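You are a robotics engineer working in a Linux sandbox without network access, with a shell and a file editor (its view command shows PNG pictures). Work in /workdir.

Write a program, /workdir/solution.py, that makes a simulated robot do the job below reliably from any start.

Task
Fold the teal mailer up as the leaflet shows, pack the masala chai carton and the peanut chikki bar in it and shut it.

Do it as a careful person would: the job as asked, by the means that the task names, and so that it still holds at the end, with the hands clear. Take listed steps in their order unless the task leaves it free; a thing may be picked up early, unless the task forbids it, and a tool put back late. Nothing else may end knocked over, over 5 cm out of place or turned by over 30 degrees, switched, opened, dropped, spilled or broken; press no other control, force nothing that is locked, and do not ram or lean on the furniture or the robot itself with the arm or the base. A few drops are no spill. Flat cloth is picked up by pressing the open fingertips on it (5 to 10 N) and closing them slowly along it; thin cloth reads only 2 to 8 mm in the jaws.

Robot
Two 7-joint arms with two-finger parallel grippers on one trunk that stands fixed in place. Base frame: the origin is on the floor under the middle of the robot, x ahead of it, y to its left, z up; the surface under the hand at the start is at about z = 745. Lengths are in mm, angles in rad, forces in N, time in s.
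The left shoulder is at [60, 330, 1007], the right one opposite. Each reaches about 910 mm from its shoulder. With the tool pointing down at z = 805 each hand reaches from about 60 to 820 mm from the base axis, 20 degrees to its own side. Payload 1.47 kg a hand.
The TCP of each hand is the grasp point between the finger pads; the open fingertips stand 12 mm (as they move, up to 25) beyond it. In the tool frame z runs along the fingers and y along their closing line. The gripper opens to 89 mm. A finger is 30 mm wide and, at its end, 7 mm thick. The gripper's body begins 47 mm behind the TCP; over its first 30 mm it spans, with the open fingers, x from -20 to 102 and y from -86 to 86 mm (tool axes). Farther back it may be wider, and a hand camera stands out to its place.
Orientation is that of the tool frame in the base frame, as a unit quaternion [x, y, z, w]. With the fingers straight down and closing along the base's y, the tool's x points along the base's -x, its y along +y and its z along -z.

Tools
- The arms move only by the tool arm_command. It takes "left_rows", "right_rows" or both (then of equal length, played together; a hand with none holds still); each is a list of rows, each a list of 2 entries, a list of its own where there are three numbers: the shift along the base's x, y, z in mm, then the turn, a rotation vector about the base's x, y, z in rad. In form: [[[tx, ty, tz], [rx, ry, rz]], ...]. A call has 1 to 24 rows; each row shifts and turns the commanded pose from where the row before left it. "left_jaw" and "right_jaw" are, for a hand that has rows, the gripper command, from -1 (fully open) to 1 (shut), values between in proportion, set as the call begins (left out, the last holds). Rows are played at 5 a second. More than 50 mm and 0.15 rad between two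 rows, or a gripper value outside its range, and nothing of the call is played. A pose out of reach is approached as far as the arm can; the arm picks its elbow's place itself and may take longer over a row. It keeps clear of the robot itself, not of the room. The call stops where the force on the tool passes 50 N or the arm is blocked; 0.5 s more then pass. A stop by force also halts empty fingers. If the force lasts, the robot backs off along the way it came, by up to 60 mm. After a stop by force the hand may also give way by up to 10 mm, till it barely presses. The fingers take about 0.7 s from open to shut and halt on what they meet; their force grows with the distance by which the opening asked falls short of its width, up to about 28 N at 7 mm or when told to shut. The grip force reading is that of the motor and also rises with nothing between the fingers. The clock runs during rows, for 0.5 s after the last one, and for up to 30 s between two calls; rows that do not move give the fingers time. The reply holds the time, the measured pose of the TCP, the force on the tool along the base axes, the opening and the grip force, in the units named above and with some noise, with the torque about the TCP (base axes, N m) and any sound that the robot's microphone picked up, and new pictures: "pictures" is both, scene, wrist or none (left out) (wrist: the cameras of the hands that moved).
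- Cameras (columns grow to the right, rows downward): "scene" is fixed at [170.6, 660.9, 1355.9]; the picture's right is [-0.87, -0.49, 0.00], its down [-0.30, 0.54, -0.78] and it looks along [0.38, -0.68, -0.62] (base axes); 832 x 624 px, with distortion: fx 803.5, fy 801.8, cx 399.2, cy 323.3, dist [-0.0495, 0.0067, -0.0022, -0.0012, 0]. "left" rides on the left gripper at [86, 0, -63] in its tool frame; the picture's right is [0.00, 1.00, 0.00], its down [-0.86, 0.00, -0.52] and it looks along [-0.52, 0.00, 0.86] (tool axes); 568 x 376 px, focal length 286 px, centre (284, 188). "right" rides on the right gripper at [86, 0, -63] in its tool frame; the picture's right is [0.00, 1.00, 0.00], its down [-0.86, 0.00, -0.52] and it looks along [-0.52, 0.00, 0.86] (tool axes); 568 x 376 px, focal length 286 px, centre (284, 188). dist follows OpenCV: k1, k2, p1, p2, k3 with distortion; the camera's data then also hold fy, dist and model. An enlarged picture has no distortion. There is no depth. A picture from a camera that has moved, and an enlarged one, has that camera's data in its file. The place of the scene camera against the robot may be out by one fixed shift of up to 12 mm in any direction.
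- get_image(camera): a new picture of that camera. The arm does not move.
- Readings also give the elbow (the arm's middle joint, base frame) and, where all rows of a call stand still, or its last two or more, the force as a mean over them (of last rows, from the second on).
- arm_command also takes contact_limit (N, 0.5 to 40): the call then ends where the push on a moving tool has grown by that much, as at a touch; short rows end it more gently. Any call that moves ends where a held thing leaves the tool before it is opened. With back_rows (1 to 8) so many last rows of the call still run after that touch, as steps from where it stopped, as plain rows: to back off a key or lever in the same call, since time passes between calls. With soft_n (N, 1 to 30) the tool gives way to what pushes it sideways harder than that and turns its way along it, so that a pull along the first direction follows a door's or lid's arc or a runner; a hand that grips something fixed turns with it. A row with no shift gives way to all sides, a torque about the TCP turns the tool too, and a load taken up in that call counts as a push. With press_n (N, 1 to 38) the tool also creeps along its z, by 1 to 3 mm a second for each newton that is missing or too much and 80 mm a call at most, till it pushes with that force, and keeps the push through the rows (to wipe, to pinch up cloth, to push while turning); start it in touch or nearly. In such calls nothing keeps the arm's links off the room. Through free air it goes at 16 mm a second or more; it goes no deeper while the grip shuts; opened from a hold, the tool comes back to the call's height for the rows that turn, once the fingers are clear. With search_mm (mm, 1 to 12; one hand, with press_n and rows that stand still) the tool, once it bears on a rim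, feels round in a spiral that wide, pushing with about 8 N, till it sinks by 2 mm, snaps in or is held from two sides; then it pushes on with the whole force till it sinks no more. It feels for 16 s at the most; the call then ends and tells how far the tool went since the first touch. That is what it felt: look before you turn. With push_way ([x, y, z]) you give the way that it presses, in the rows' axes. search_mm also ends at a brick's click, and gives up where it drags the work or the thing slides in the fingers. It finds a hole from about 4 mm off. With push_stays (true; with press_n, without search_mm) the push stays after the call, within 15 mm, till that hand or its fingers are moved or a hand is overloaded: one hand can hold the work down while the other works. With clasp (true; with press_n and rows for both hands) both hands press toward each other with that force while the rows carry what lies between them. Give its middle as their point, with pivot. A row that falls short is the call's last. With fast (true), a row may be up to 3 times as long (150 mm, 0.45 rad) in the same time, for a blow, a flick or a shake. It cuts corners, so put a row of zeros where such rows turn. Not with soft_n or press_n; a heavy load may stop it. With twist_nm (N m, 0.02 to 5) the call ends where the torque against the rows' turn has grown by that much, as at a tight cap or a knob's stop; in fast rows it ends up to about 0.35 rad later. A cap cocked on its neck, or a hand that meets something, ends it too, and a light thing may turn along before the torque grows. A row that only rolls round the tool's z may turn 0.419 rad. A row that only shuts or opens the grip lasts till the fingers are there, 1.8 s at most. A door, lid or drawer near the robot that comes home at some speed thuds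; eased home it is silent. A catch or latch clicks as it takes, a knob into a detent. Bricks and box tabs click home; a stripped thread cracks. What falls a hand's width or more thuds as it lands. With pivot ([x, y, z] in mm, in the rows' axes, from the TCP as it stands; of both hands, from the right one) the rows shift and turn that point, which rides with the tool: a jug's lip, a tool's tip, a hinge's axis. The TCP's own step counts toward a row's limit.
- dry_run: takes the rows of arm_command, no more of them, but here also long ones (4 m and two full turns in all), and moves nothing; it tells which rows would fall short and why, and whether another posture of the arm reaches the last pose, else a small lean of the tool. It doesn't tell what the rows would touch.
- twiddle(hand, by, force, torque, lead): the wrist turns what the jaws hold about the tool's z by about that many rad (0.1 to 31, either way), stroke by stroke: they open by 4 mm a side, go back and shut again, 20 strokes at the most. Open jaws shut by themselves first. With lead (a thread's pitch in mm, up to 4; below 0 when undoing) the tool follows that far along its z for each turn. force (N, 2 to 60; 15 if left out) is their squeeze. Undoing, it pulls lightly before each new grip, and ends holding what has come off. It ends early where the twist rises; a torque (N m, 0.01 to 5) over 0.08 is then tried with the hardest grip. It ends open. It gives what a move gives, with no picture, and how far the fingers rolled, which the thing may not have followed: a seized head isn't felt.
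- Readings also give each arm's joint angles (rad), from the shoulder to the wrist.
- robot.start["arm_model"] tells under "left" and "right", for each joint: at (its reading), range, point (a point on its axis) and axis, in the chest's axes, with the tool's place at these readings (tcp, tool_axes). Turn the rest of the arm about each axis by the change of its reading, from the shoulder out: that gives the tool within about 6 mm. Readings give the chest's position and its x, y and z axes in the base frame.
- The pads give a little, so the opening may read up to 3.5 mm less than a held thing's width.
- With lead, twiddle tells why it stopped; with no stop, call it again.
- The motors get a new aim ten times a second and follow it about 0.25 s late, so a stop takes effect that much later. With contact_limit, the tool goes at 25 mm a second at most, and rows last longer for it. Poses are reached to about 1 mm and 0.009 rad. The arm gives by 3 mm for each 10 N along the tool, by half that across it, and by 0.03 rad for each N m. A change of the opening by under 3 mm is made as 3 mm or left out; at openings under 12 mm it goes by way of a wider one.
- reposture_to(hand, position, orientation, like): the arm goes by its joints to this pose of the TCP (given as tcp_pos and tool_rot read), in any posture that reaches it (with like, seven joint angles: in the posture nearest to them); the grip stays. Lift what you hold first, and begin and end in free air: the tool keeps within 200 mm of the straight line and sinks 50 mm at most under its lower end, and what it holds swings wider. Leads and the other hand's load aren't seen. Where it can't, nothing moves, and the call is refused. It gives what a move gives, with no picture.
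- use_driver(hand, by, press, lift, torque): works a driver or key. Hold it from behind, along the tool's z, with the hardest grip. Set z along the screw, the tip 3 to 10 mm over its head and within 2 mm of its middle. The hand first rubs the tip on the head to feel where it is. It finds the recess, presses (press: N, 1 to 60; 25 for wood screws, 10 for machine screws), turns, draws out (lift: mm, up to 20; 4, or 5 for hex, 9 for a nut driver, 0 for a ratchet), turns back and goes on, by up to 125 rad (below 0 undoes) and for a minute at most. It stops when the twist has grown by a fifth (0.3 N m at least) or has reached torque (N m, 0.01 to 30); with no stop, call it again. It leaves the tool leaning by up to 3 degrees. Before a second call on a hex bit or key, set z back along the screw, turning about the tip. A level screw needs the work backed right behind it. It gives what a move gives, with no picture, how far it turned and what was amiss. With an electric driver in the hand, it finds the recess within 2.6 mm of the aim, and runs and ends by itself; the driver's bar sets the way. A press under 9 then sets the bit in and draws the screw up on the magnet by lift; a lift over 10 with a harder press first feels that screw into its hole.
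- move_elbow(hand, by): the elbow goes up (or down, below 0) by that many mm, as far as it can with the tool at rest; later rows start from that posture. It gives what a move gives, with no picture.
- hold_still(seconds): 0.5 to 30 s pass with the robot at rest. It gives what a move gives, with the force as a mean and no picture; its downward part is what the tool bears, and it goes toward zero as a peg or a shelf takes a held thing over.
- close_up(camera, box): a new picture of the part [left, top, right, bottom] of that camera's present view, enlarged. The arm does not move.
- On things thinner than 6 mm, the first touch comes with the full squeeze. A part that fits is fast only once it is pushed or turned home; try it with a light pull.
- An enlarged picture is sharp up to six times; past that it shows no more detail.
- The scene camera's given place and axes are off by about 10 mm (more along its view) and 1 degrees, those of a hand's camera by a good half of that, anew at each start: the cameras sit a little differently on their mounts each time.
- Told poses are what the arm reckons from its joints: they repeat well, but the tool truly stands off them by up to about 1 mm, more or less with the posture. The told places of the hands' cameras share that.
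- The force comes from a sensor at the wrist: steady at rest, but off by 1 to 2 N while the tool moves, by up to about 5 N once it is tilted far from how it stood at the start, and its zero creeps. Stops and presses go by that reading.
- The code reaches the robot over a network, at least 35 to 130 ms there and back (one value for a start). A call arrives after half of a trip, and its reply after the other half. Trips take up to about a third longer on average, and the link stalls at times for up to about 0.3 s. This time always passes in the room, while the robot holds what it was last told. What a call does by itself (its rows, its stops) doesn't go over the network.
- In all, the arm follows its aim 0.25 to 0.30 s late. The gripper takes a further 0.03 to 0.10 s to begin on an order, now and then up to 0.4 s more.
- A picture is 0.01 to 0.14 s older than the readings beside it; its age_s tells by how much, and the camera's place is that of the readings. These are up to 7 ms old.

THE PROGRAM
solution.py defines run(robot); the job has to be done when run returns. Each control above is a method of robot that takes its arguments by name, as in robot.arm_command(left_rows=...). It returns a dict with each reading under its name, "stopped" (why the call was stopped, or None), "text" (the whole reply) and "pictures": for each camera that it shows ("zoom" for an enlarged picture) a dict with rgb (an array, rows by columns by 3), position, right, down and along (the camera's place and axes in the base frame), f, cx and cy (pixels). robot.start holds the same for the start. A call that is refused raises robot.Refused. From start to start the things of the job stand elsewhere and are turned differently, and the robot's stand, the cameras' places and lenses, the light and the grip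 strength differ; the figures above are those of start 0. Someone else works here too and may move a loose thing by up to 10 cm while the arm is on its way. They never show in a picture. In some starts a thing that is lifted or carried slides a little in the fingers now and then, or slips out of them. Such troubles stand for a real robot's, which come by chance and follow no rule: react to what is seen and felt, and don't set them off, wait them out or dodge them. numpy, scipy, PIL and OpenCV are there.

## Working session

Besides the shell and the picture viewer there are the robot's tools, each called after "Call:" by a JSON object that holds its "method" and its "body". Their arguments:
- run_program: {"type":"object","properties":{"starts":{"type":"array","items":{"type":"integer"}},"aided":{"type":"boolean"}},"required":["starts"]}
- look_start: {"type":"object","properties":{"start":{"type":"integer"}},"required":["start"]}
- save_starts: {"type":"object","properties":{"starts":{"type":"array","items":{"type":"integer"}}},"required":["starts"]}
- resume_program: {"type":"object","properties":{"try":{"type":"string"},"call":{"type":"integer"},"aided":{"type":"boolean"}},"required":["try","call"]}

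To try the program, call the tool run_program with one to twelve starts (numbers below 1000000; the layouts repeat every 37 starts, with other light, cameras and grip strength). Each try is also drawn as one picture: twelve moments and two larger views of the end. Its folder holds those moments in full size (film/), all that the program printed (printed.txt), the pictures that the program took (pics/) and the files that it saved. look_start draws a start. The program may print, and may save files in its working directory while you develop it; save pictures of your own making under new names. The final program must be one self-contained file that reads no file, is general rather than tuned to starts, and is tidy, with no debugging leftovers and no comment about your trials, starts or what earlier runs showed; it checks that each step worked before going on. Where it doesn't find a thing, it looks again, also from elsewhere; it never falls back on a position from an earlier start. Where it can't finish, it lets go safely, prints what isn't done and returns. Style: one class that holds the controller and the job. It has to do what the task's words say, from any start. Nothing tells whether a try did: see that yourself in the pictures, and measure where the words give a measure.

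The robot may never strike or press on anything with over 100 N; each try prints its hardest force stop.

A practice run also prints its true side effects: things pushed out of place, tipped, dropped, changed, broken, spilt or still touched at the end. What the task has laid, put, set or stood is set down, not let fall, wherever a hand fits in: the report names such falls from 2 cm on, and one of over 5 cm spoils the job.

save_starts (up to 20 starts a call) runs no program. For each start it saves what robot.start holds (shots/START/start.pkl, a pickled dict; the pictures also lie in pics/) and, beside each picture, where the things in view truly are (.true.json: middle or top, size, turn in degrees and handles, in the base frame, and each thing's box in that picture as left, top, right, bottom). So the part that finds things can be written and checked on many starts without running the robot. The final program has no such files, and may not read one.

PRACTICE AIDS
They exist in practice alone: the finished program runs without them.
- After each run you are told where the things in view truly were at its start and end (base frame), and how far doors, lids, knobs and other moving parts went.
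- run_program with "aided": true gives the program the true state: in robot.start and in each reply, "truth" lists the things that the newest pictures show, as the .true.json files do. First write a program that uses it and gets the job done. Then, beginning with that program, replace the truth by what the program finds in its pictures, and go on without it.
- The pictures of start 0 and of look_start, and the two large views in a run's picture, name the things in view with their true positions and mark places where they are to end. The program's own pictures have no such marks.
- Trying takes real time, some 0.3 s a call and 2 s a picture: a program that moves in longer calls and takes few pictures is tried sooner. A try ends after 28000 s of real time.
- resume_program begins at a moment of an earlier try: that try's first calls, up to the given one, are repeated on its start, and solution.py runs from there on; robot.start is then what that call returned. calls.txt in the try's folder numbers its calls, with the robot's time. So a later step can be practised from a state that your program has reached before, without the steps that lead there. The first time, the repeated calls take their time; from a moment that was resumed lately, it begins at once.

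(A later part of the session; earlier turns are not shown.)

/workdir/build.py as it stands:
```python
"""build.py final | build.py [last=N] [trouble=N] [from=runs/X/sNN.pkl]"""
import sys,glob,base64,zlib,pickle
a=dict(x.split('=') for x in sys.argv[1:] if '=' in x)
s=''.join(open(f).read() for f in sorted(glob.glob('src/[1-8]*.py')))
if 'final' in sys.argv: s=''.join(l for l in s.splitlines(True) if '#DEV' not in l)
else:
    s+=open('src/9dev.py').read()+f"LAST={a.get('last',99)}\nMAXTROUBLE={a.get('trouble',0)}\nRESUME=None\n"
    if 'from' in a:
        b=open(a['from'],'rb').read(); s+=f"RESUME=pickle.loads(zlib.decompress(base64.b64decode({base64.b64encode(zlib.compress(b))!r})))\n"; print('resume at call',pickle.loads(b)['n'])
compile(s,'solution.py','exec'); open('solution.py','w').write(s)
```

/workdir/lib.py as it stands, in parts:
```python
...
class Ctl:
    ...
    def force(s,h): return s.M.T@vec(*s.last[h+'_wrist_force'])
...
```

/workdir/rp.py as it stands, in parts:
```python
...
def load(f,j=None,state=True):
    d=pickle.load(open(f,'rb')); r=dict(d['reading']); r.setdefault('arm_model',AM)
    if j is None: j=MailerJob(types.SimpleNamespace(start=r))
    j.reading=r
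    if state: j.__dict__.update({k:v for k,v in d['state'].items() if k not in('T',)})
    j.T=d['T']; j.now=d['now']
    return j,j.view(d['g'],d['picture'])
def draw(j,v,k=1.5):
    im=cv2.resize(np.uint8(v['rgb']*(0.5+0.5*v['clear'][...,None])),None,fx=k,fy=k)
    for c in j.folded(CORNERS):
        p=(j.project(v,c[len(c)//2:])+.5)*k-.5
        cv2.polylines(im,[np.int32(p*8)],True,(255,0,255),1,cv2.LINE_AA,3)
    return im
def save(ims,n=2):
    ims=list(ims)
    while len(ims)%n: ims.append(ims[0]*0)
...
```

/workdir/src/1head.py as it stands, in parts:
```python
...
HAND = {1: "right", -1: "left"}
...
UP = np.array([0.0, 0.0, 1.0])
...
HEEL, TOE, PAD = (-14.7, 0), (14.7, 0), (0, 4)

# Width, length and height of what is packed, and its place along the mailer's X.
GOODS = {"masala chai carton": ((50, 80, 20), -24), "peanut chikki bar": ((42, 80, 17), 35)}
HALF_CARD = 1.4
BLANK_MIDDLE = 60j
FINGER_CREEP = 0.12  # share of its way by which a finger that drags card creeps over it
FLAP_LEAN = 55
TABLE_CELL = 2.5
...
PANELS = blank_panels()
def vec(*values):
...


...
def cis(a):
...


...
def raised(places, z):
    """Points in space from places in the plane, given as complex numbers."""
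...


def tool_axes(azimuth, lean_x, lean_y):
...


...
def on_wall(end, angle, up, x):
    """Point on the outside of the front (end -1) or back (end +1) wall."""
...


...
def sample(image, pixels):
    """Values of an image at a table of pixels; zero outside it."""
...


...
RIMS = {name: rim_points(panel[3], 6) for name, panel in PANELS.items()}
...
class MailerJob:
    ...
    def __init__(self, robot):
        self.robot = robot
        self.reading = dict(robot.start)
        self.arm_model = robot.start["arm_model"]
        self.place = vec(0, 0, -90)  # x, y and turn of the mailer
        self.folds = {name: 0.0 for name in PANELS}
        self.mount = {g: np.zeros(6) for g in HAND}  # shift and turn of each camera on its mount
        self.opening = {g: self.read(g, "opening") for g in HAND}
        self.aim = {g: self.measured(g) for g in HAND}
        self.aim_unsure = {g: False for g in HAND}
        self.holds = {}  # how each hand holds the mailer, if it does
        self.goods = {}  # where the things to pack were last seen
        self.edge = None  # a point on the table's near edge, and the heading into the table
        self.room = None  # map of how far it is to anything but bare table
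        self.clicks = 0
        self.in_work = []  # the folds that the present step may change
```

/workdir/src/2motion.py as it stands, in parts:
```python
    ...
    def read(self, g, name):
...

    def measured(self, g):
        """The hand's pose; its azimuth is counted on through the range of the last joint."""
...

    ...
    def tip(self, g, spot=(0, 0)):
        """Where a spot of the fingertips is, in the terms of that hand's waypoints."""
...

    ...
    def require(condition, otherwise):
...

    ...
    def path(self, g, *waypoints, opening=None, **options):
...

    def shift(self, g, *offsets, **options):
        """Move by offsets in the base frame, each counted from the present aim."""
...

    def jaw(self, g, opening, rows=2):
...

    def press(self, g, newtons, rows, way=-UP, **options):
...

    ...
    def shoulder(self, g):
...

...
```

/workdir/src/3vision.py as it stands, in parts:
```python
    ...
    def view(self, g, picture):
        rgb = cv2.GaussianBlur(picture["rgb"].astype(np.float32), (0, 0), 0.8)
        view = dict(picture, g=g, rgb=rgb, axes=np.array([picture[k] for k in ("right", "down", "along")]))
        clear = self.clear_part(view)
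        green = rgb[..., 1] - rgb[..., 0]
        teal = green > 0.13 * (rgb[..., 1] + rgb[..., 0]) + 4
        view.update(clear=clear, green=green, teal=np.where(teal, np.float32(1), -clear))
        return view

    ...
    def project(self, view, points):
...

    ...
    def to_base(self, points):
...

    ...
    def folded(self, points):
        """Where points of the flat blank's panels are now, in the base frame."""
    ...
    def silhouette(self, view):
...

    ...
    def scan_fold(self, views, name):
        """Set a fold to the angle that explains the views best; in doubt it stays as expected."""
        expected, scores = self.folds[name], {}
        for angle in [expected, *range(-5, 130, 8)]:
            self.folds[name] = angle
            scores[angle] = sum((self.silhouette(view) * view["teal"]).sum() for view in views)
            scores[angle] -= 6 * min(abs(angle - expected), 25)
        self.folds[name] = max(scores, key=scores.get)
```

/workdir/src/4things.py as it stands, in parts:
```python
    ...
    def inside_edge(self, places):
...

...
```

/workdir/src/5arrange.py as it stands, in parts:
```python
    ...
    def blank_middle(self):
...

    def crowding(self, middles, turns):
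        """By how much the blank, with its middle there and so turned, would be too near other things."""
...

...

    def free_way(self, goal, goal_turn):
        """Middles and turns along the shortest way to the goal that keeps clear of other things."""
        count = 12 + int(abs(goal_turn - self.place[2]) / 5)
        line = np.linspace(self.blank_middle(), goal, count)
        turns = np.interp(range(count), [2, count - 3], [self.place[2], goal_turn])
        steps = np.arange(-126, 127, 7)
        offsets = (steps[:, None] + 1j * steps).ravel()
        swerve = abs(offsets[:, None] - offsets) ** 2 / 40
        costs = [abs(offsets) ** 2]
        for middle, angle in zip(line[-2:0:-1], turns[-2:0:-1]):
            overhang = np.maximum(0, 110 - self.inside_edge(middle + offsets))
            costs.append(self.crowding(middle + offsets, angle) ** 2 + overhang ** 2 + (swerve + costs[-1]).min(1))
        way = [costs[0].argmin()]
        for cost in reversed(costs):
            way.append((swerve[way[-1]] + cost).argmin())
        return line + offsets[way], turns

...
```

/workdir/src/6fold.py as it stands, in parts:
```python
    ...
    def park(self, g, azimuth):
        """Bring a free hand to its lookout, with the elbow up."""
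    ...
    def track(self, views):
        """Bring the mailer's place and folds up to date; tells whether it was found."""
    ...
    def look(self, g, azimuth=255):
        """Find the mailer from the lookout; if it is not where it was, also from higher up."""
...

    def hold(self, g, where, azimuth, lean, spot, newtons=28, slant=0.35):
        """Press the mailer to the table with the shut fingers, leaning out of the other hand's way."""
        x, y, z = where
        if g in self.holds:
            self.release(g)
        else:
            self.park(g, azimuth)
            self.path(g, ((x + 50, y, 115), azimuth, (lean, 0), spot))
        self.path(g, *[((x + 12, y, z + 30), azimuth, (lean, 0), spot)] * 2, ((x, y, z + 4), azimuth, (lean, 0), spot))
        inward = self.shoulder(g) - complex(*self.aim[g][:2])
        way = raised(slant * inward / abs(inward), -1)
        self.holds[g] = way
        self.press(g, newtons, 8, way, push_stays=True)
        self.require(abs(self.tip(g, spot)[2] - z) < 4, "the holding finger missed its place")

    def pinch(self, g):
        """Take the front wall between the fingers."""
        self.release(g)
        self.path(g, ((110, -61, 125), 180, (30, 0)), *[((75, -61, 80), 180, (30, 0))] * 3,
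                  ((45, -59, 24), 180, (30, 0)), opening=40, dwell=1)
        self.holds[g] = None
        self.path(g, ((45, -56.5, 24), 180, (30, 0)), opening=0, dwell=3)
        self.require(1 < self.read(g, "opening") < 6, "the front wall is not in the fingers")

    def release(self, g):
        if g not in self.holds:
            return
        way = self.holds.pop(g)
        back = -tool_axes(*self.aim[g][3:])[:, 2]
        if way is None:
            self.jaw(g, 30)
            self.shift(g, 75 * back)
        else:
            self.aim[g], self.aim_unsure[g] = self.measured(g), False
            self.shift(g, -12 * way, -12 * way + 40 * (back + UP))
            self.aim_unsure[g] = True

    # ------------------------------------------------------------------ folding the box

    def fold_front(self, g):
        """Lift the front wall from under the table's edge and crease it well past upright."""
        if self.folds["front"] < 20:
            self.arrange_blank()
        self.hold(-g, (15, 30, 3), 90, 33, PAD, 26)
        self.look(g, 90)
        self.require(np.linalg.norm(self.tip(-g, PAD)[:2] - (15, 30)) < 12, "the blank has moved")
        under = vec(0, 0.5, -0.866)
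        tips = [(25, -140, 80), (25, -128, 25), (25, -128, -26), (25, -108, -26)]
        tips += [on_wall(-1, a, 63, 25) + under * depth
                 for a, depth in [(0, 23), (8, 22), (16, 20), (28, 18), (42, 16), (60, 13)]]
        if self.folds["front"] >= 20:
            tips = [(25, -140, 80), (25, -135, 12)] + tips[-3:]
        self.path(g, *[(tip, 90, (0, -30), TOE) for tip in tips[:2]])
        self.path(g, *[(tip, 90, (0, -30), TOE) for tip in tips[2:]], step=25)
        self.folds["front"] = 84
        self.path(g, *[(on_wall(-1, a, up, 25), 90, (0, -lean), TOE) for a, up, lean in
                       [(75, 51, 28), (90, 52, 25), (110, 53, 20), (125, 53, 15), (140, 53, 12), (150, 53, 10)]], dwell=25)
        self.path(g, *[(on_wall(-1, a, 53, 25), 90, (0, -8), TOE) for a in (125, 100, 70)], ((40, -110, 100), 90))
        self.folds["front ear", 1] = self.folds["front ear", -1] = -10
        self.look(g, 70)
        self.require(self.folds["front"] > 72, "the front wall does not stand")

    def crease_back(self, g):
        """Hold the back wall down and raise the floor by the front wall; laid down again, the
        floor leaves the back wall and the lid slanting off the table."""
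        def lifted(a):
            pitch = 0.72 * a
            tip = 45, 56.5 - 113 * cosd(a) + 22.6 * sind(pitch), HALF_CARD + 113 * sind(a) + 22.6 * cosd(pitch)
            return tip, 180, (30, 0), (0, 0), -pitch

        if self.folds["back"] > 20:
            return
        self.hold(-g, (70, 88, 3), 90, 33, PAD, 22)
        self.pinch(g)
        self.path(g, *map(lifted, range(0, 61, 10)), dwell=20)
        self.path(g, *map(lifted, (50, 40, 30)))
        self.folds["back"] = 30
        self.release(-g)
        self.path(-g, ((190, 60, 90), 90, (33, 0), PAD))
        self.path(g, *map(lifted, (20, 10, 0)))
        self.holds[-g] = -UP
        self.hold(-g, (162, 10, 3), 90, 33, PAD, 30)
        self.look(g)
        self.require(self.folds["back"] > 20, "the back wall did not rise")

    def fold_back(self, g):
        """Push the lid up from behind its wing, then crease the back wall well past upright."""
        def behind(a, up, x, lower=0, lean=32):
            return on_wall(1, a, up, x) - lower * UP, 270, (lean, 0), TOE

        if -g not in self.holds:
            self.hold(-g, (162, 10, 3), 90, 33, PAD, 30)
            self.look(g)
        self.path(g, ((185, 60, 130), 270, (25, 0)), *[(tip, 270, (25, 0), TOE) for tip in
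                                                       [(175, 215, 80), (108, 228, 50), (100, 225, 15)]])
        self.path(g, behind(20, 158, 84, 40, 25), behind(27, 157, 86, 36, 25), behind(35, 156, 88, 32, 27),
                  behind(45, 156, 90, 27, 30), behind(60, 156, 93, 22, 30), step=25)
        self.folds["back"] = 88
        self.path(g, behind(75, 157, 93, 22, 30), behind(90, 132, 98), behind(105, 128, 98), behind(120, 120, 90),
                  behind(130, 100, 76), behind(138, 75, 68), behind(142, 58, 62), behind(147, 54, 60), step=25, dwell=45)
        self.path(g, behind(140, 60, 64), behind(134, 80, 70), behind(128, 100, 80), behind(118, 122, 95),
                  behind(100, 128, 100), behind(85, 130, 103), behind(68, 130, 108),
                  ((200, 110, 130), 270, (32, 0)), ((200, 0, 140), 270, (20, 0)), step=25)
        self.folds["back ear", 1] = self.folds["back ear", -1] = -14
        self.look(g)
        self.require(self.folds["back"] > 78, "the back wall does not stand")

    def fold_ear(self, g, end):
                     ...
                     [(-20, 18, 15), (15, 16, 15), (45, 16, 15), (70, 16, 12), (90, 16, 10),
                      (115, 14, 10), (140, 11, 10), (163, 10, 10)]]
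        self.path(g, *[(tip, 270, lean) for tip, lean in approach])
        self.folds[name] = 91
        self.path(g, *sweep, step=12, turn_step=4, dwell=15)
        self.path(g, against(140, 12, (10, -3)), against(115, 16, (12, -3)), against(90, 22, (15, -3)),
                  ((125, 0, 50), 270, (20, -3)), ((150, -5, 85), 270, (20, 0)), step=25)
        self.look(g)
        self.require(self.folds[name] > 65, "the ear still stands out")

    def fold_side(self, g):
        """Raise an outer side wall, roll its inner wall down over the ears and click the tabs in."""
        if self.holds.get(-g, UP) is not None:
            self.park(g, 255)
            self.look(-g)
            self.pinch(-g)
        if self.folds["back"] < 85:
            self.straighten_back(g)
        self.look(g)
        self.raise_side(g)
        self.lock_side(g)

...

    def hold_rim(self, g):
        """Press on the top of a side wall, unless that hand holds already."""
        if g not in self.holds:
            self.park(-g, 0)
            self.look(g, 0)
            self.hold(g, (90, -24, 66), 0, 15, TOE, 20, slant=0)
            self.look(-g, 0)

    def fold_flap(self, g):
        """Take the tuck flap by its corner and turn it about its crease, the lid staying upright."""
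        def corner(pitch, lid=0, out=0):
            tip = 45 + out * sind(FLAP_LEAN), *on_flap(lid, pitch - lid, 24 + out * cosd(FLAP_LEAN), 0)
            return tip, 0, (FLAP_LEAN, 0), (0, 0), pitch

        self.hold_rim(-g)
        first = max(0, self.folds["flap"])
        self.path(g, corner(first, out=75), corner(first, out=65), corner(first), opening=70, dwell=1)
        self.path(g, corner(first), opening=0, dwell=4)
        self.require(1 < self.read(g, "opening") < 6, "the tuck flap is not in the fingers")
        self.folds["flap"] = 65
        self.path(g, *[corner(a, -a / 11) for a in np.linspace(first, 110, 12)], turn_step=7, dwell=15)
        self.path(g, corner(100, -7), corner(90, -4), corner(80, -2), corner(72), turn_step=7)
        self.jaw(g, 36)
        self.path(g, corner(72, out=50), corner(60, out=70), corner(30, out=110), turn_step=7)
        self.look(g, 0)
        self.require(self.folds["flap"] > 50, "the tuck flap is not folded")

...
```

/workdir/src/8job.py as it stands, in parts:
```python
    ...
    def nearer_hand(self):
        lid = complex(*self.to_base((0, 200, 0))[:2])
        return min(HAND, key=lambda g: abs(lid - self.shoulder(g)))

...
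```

View /workdir/v/a.png

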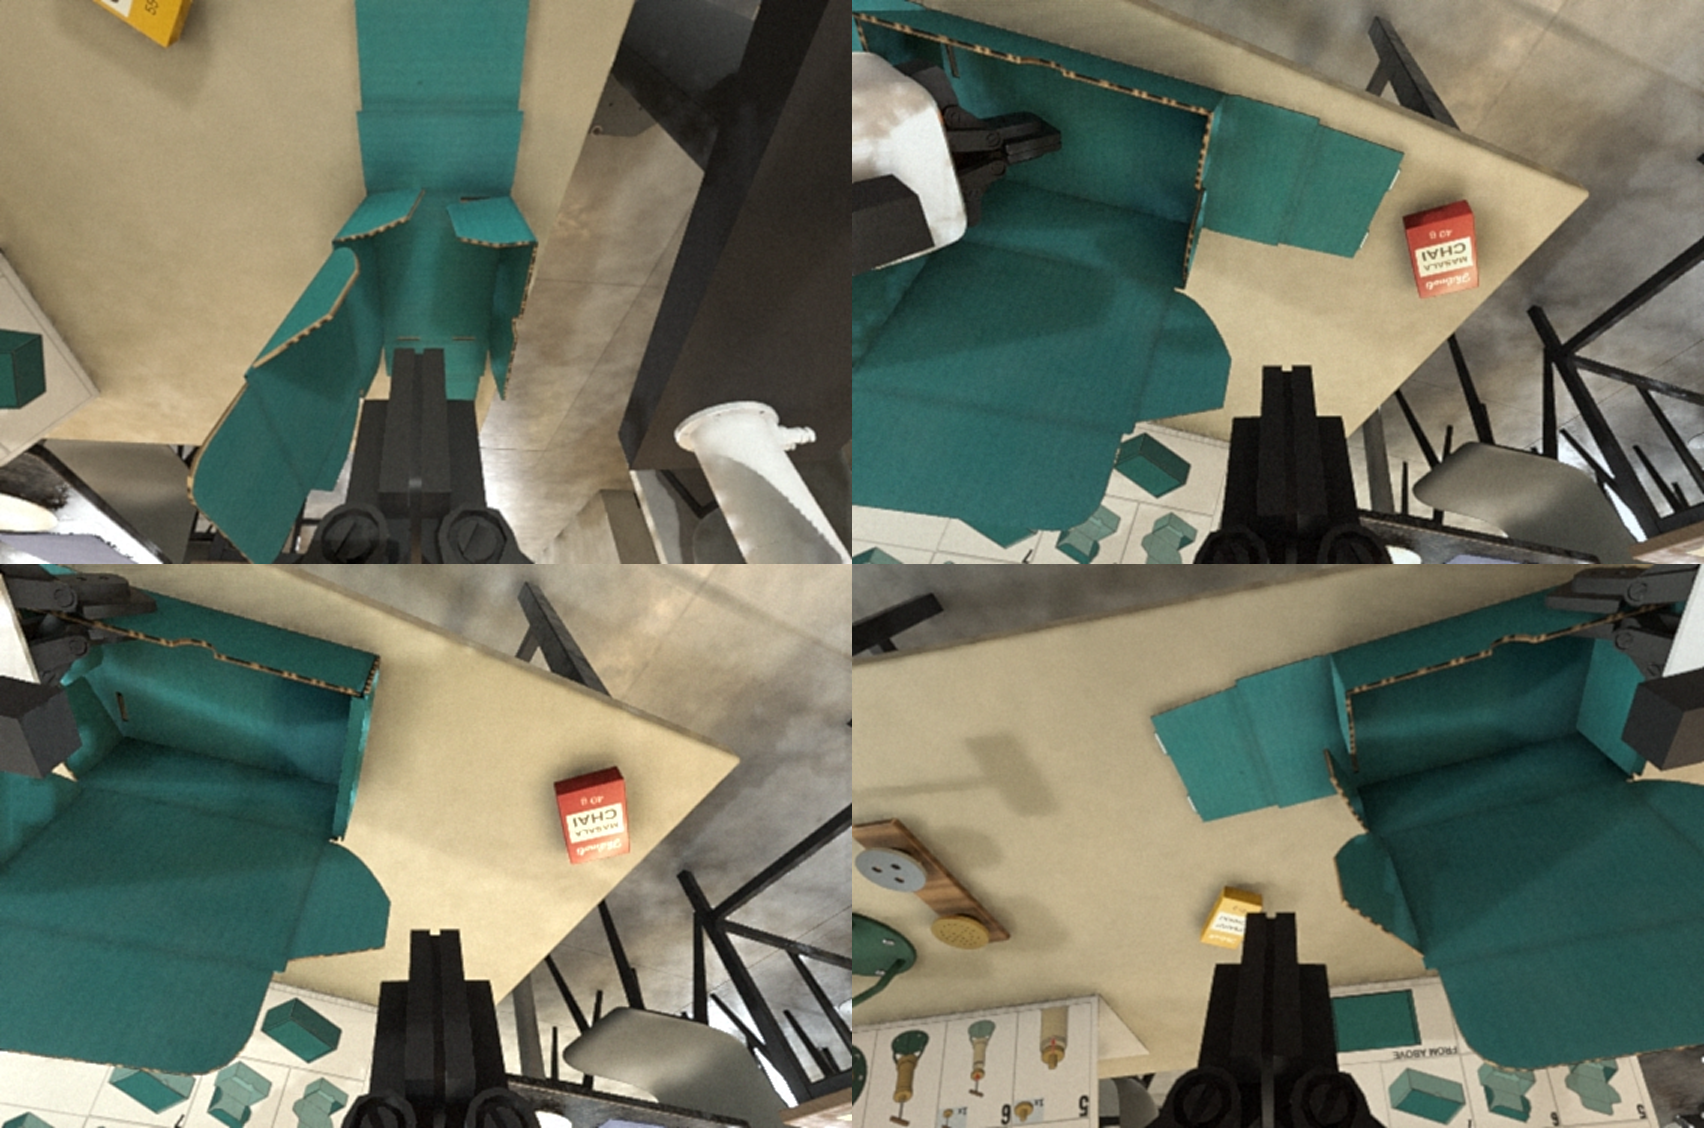

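```bash
cd /workdir && cat > ed.py <<'E'
def ed(f,*pairs):
    import glob
    f=glob.glob(f'/workdir/src/{f}*.py')[0]; s=open(f).read()
    for a,b in zip(pairs[::2],pairs[1::2]):
        if isinstance(a,tuple):
            i=s.index(a[0]); k=s.index(a[1],i+1) if a[1] else len(s); s=s[:i]+b+s[k:]
        else:
            assert s.count(a)==1,(s.count(a),a); s=s.replace(a,b)
    open(f,'w').write(s)
E
python3 - <<'E'
from ed import ed
ed('1','''# Width, length''','''# Where a hand presses the mailer to the table: place, azimuth, outward lean, fingertip spot, force.
HOLDS = {
    "blank": ((30, 30, 3), 90, 33, PAD, 26),
    "back wall": ((70, 88, 3), 90, 33, PAD, 22),
    "side wall": ((162, 10, 3), 90, 33, PAD, 30),
    "floor": ((35, 0, 3), 0, 30, TOE, 28),
    "rim": ((90, -24, 66), 0, 15, TOE, 20),
}

# Width, length''',
'# how each hand holds the mailer, if it does','# for a hand that holds the mailer: "pinch" or one of HOLDS')
ed('6',('    def hold(self','    def pinch'),'''    def push_way(self, g):
        """Down and, on flat card, a little toward the shoulder, so that the arm does not give sideways."""
        inward = self.shoulder(g) - complex(*self.aim[g][:2])
        return raised(0.35 * (self.holds[g] != "rim") * inward / abs(inward), -1)

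    def hold(self, g, where):
        """Press the mailer to the table with the shut fingers, leaning out of the other hand's way."""
        (x, y, z), azimuth, lean, spot, newtons = HOLDS[where]
        self.release(g)
        tips = [(x + 50, y, 115), (x + 12, y, z + 30), (x + 12, y, z + 30), (x, y, z + 4)]
        self.path(g, *[(tip, azimuth, (lean, 0), spot) for tip in tips])
        self.holds[g] = where
        self.press(g, newtons, 8, self.push_way(g), push_stays=True)
        self.require(abs(self.tip(g, spot)[2] - z) < 4, "the holding finger missed its place")

    def steady(self, g, where, azimuth=255):
        """Have the other hand hold the mailer there, unless it does already, and look with this one."""
        if self.holds.get(-g) != where:
            self.park(g, azimuth)
            self.look(-g, HOLDS[where][1])
            self.hold(-g, where)
            self.look(g, azimuth)
            place, _, _, spot, _ = HOLDS[where]
            self.require(np.linalg.norm(self.tip(-g, spot) - place) < 12, "the mailer has moved")

''',
'self.holds[g] = None','self.holds[g] = "pinch"',
('    def release(self','    # -----'),'''    def release(self, g):
        back = -tool_axes(*self.aim[g][3:])[:, 2]
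        if self.holds.get(g) == "pinch":
            del self.holds[g]
            self.jaw(g, 30)
            self.shift(g, 75 * back)
        elif g in self.holds:
            off = -12 * self.push_way(g)
            del self.holds[g]
            self.aim[g], self.aim_unsure[g] = self.measured(g), False
            self.shift(g, off, off + 40 * (back + UP))
            self.aim_unsure[g] = True

''',
('        self.hold(-g, (15, 30, 3)','        self.folds["front ear", 1]'),'''        self.steady(g, "blank", 90)
        under = vec(0, 0.5, -0.866)
        tips = [(40, -140, 80), (40, -128, 25), (40, -128, -26), (40, -108, -26)]
        tips += [on_wall(-1, a, 63, 40) + under * depth
                 for a, depth in [(0, 23), (8, 22), (16, 20), (28, 18), (42, 16), (60, 13)]]
        if self.folds["front"] >= 20:
            tips = [(40, -140, 80), (40, -135, 12)] + tips[-3:]
        else:
            self.require(self.inside_edge(complex(*self.to_base((40, -119.5, 0))[:2])) < -24, "the blank has moved")
        self.path(g, *[(tip, 90, (0, -30), TOE) for tip in tips[:2]])
        self.path(g, *[(tip, 90, (0, -30), TOE) for tip in tips[2:]], step=25)
        self.folds["front"] = 84
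        self.path(g, *[(on_wall(-1, a, up, 40), 90, (0, -lean), TOE) for a, up, lean in
                       [(75, 51, 28), (90, 52, 25), (110, 53, 20), (125, 53, 15), (140, 53, 12), (150, 53, 10)]], dwell=25)
        self.path(g, *[(on_wall(-1, a, 53, 40), 90, (0, -8), TOE) for a in (125, 100, 70)], ((55, -110, 100), 90))
''',
('        if self.folds["back"] > 20:','        self.look(g)\n        self.require(self.folds["back"] > 20'),'''        if self.folds["back"] > 20:
            return
        if -g in self.holds:
            self.hold(-g, "back wall")
        self.steady(g, "back wall", 90)
        self.pinch(g)
        self.path(g, *map(lifted, range(0, 61, 10)), dwell=20)
        self.path(g, *map(lifted, (50, 40, 30)))
        self.folds["back"] = 26
        self.release(-g)
        self.path(-g, ((210, 40, 115), 90, (33, 0), PAD))
        self.place = self.roomy_place()
        self.path(g, *map(lifted, (30, 20, 10, 5)), step=15)
        self.path(g, lifted(0), contact_limit=6)
        self.hold(-g, "side wall")
''',
'''        if -g not in self.holds:
            self.hold(-g, (162, 10, 3), 90, 33, PAD, 30)
            self.look(g)
''','''        self.steady(g, "side wall")
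''',
'''        if -g not in self.holds:
            self.park(g, 255)
            self.look(-g, 0)
            self.hold(-g, (35, 0, 3), 0, 30, TOE)
            self.look(g)
''','''        self.steady(g, "floor")
''',
'self.folds[name] > 65','self.folds[name] > 78',
'self.holds.get(-g, UP) is not None','self.holds.get(-g) != "pinch"',
('    def hold_rim','    def fold_flap'),'')
s=open('src/6fold.py').read().replace('self.hold_rim(-g)','self.steady(g, "rim", 0)'); open('src/6fold.py','w').write(s)
ed('5','''    def free_way(''','''    def roomy_place(self):
        """The free place a little farther from the table's edge where the arms work most easily."""
        shifts = cis(self.edge[1]) * (np.arange(0, 91, 10)[:, None] + 1j * np.arange(-40, 41, 10)).ravel()
        places = complex(*self.place[:2]) + shifts
        cost = abs((places - EASY_PLACE) / 50) ** 2
        cost += sum(self.crowding(self.blank_middle() + part * shifts, self.place[2]) for part in (0.5, 1))
        best = places[cost.argmin()]
        return vec(best.real, best.imag, self.place[2])

    def free_way(''')
ed('1','BLANK_MIDDLE = 60j\n','BLANK_MIDDLE = 60j\nEASY_PLACE = 480 + 0j\n')
ed('8','''        lid = complex(*self.to_base((0, 200, 0))[:2])
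        return min(HAND, key=lambda g: abs(lid - self.shoulder(g)))''','''        """The hand that has the blank best within its reach, neither too near nor too far."""
        lid = complex(*self.to_base((0, 200, 0))[:2])
        return min(HAND, key=lambda g: abs(abs(lid - self.shoulder(g)) - 620))''')
ed('3','''        view.update(clear=clear, green=green, teal=np.where(teal, np.float32(1), -clear))
''','''        around = cv2.morphologyEx(green, cv2.MORPH_CLOSE, np.ones((9, 9)))
        cut_edges = cv2.GaussianBlur(np.clip((around - green) / (abs(around) + 15), 0, 1) * (around > 8), (0, 0), 1.5)
        view.update(clear=clear, green=green, teal=np.where(teal, np.float32(1), -clear), cut_edges=cut_edges)
''',
('        for angle in [expected,','        self.folds[name] = max(scores'),'''        middles = {panel: raised(points, HALF_CARD) for panel, (points, _) in RIMS.items()}
        for angle in [expected, *range(-15, 130, 3)]:
            self.folds[name] = angle
            rim = self.folded(middles)[list(PANELS).index(name)]
            scores[angle] = -4 * min(abs(angle - expected), 25)
            for view in views:
                scores[angle] += (self.silhouette(view) * view["teal"]).sum()
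                scores[angle] += 80 * sample(view["cut_edges"], self.project(view, rim)[None]).sum()
''')
E
cat > t6.py <<'E'
from rp import *
d=sys.argv[1]
for n in sys.argv[2:]:
    j,v=load(f'runs/{d}/v{int(n):03d}.pkl'); g=v['g']
    j.in_work=[('back ear',g),('front ear',g)]; t=time.time(); ok=j.track([v])
    print(n,ok,round(j.agreement,2),[(round(j.folds[k]),j.T.get(f'teal mailer {HAND[g]} {k[0]}',{}).get('now')) for k in j.in_work],round(time.time()-t,1))
E
python3 t6.py 058_start11 65 71 77 83 89 96 103 108 115 150;  python3 t6.py 058_start19 66 73 75
```

```text
65 True 0.94 [(-7, -10.8), (-12, -9.4)] 0.2
71 True 0.8 [(93, 69.9), (-12, -9.4)] 0.2
77 True 0.77 [(93, 69.9), (99, 92.3)] 0.2
83 True 0.76 [(72, 69.9), (99, 92.3)] 0.2
89 True 0.86 [(-9, -10.8), (-11, -9.4)] 0.2
96 True 0.75 [(93, 91.0), (-10, -9.4)] 0.2
103 True 0.82 [(93, 91.0), (96, 92.7)] 0.2
108 True 0.75 [(93, 69.9), (93, 88.6)] 0.2
115 True 0.84 [(93, 90.9), (96, 92.6)] 0.2
150 True 0.74 [(96, 69.9), (93, 88.6)] 0.2
66 True 0.97 [(-4, -7.0), (-12, -11.0)] 0.2
73 False 0.54 [(91, 17.2), (-11, -11.0)] 0.2
75 True 0.77 [(21, 17.2), (-11, -11.0)] 0.2
```

```bash
cd /workdir && cat > t7.py <<'E'
from rp import *
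ims=[]
for n in (71,150):
    j,v=load(f'runs/058_start11/v{n:03d}.pkl'); j.in_work=[]; j.track([v]); name=('back ear',1)
    middles = {panel: raised(points, HALF_CARD) for panel, (points, _) in RIMS.items()}
    o=[]
    for a in range(57,110,3):
        j.folds[name]=a; rim=j.folded(middles)[list(PANELS).index(name)]
        o.append((a,(j.silhouette(v)*v['teal']).sum(),80*sample(v['cut_edges'],j.project(v,rim)[None]).sum()))
    o=np.array(o); o[:,1]-=o[:,1].max(); print(o.T.round())
    j.folds[name]=70; ims+=[draw(j,v,4)[200:900,1000:1700],cv2.resize(np.uint8(v['cut_edges'][...,None].repeat(3,2)*255),None,fx=4,fy=4)[200:900,1000:1700]]
save([cv2.resize(i,None,fx=.6,fy=.6) for i in ims],4)
E
python3 t7.py
```

```text
[[  57.   60.   63.   66.   69.   72.   75.   78.   81.   84.   87.   90.   93.   96.   99.  102.  105.  108.]
 [-362. -302. -248. -207. -147.  -94.  -55.    0.  -21.  -53.  -79.  -76.  -77.  -77.  -77.  -77.  -77.  -77.]
 [ 222.  229.  243.  304.  447.  461.  275.  175.  169.  174.  211.  338.  432.  379.  287.  224.  185.  159.]]
[[  57.   60.   63.   66.   69.   72.   75.   78.   81.   84.   87.   90.   93.   96.   99.  102.  105.  108.]
 [-262. -232. -205. -148. -110.  -84.  -51.  -18.    0.  -10.  -16.  -16.  -16.  -16.  -16.  -16.  -16.  -16.]
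 [ 207.  219.  241.  307.  498.  590.  361.  184.  170.  204.  242.  343.  487.  523.  401.  269.  202.  170.]]
```

View /workdir/v/a.png

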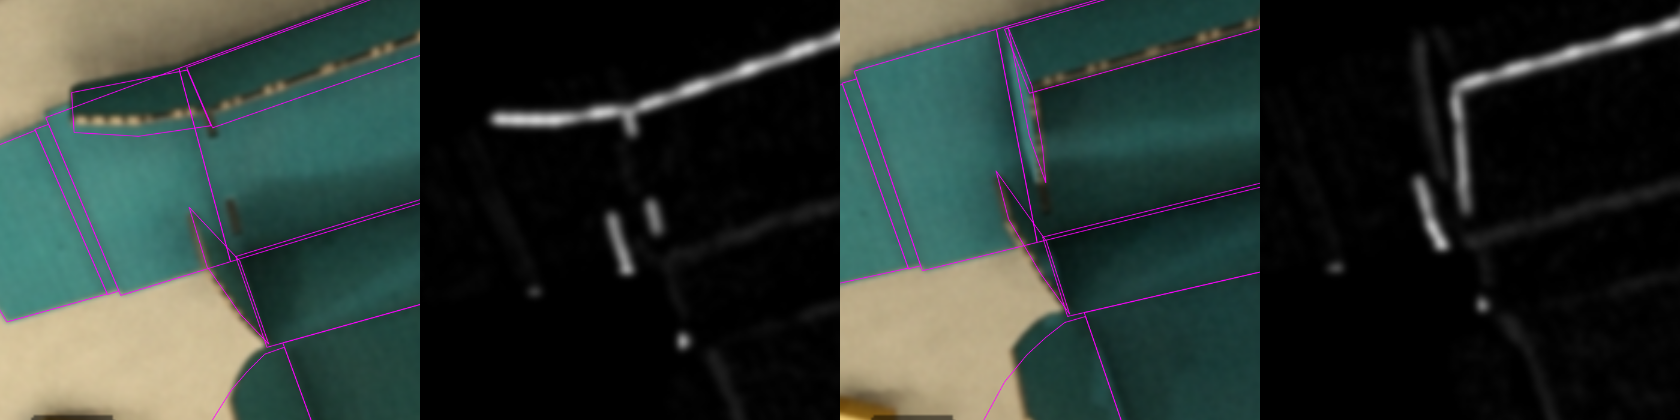

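```bash
cd /workdir && python3 - <<'E'
from ed import ed
ed('3',('        around = cv2.morph','        return view'),'''        card = cv2.morphologyEx(np.uint8(teal), cv2.MORPH_CLOSE, np.ones((7, 7)))
        brown = cv2.morphologyEx(rgb[..., 0], cv2.MORPH_TOPHAT, np.ones((9, 9))) / (rgb[..., 0] + 20)
        view.update(clear=clear, green=green, teal=np.where(teal, np.float32(1), -clear),
                    card=np.where(card, np.float32(1), -clear), cut_edges=cv2.GaussianBlur(brown * card, (0, 0), 1.5))
''','(self.silhouette(view) * view["teal"]).sum()','(self.silhouette(view) * view["card"]).sum()','80 * sample','150 * sample',
"with maps of what is teal and what the robot hides","with maps of what the robot hides, of what is teal and of cut card edges")
E
python3 t6.py 058_start11 65 71 77 83 89 96 103 108 115 150;  python3 t6.py 058_start19 66 73 75; python3 build.py trouble=0
```

```text
65 True 0.95 [(-6, -10.8), (-10, -9.4)] 0.2
71 True 0.8 [(74, 69.9), (-11, -9.4)] 0.2
77 True 0.8 [(74, 69.9), (96, 92.3)] 0.2
83 True 0.76 [(69, 69.9), (96, 92.3)] 0.2
89 True 0.87 [(-5, -10.8), (-11, -9.4)] 0.2
96 True 0.75 [(91, 91.0), (-10, -9.4)] 0.2
103 True 0.81 [(91, 91.0), (93, 92.7)] 0.2
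108 True 0.81 [(80, 69.9), (91, 88.6)] 0.2
115 True 0.84 [(96, 90.9), (93, 92.6)] 0.2
150 True 0.74 [(93, 69.9), (91, 88.6)] 0.2
66 True 0.97 [(-4, -7.0), (-12, -11.0)] 0.2
73 False 0.54 [(91, 17.2), (-11, -11.0)] 0.2
75 True 0.78 [(18, 17.2), (-10, -11.0)] 0.2
```

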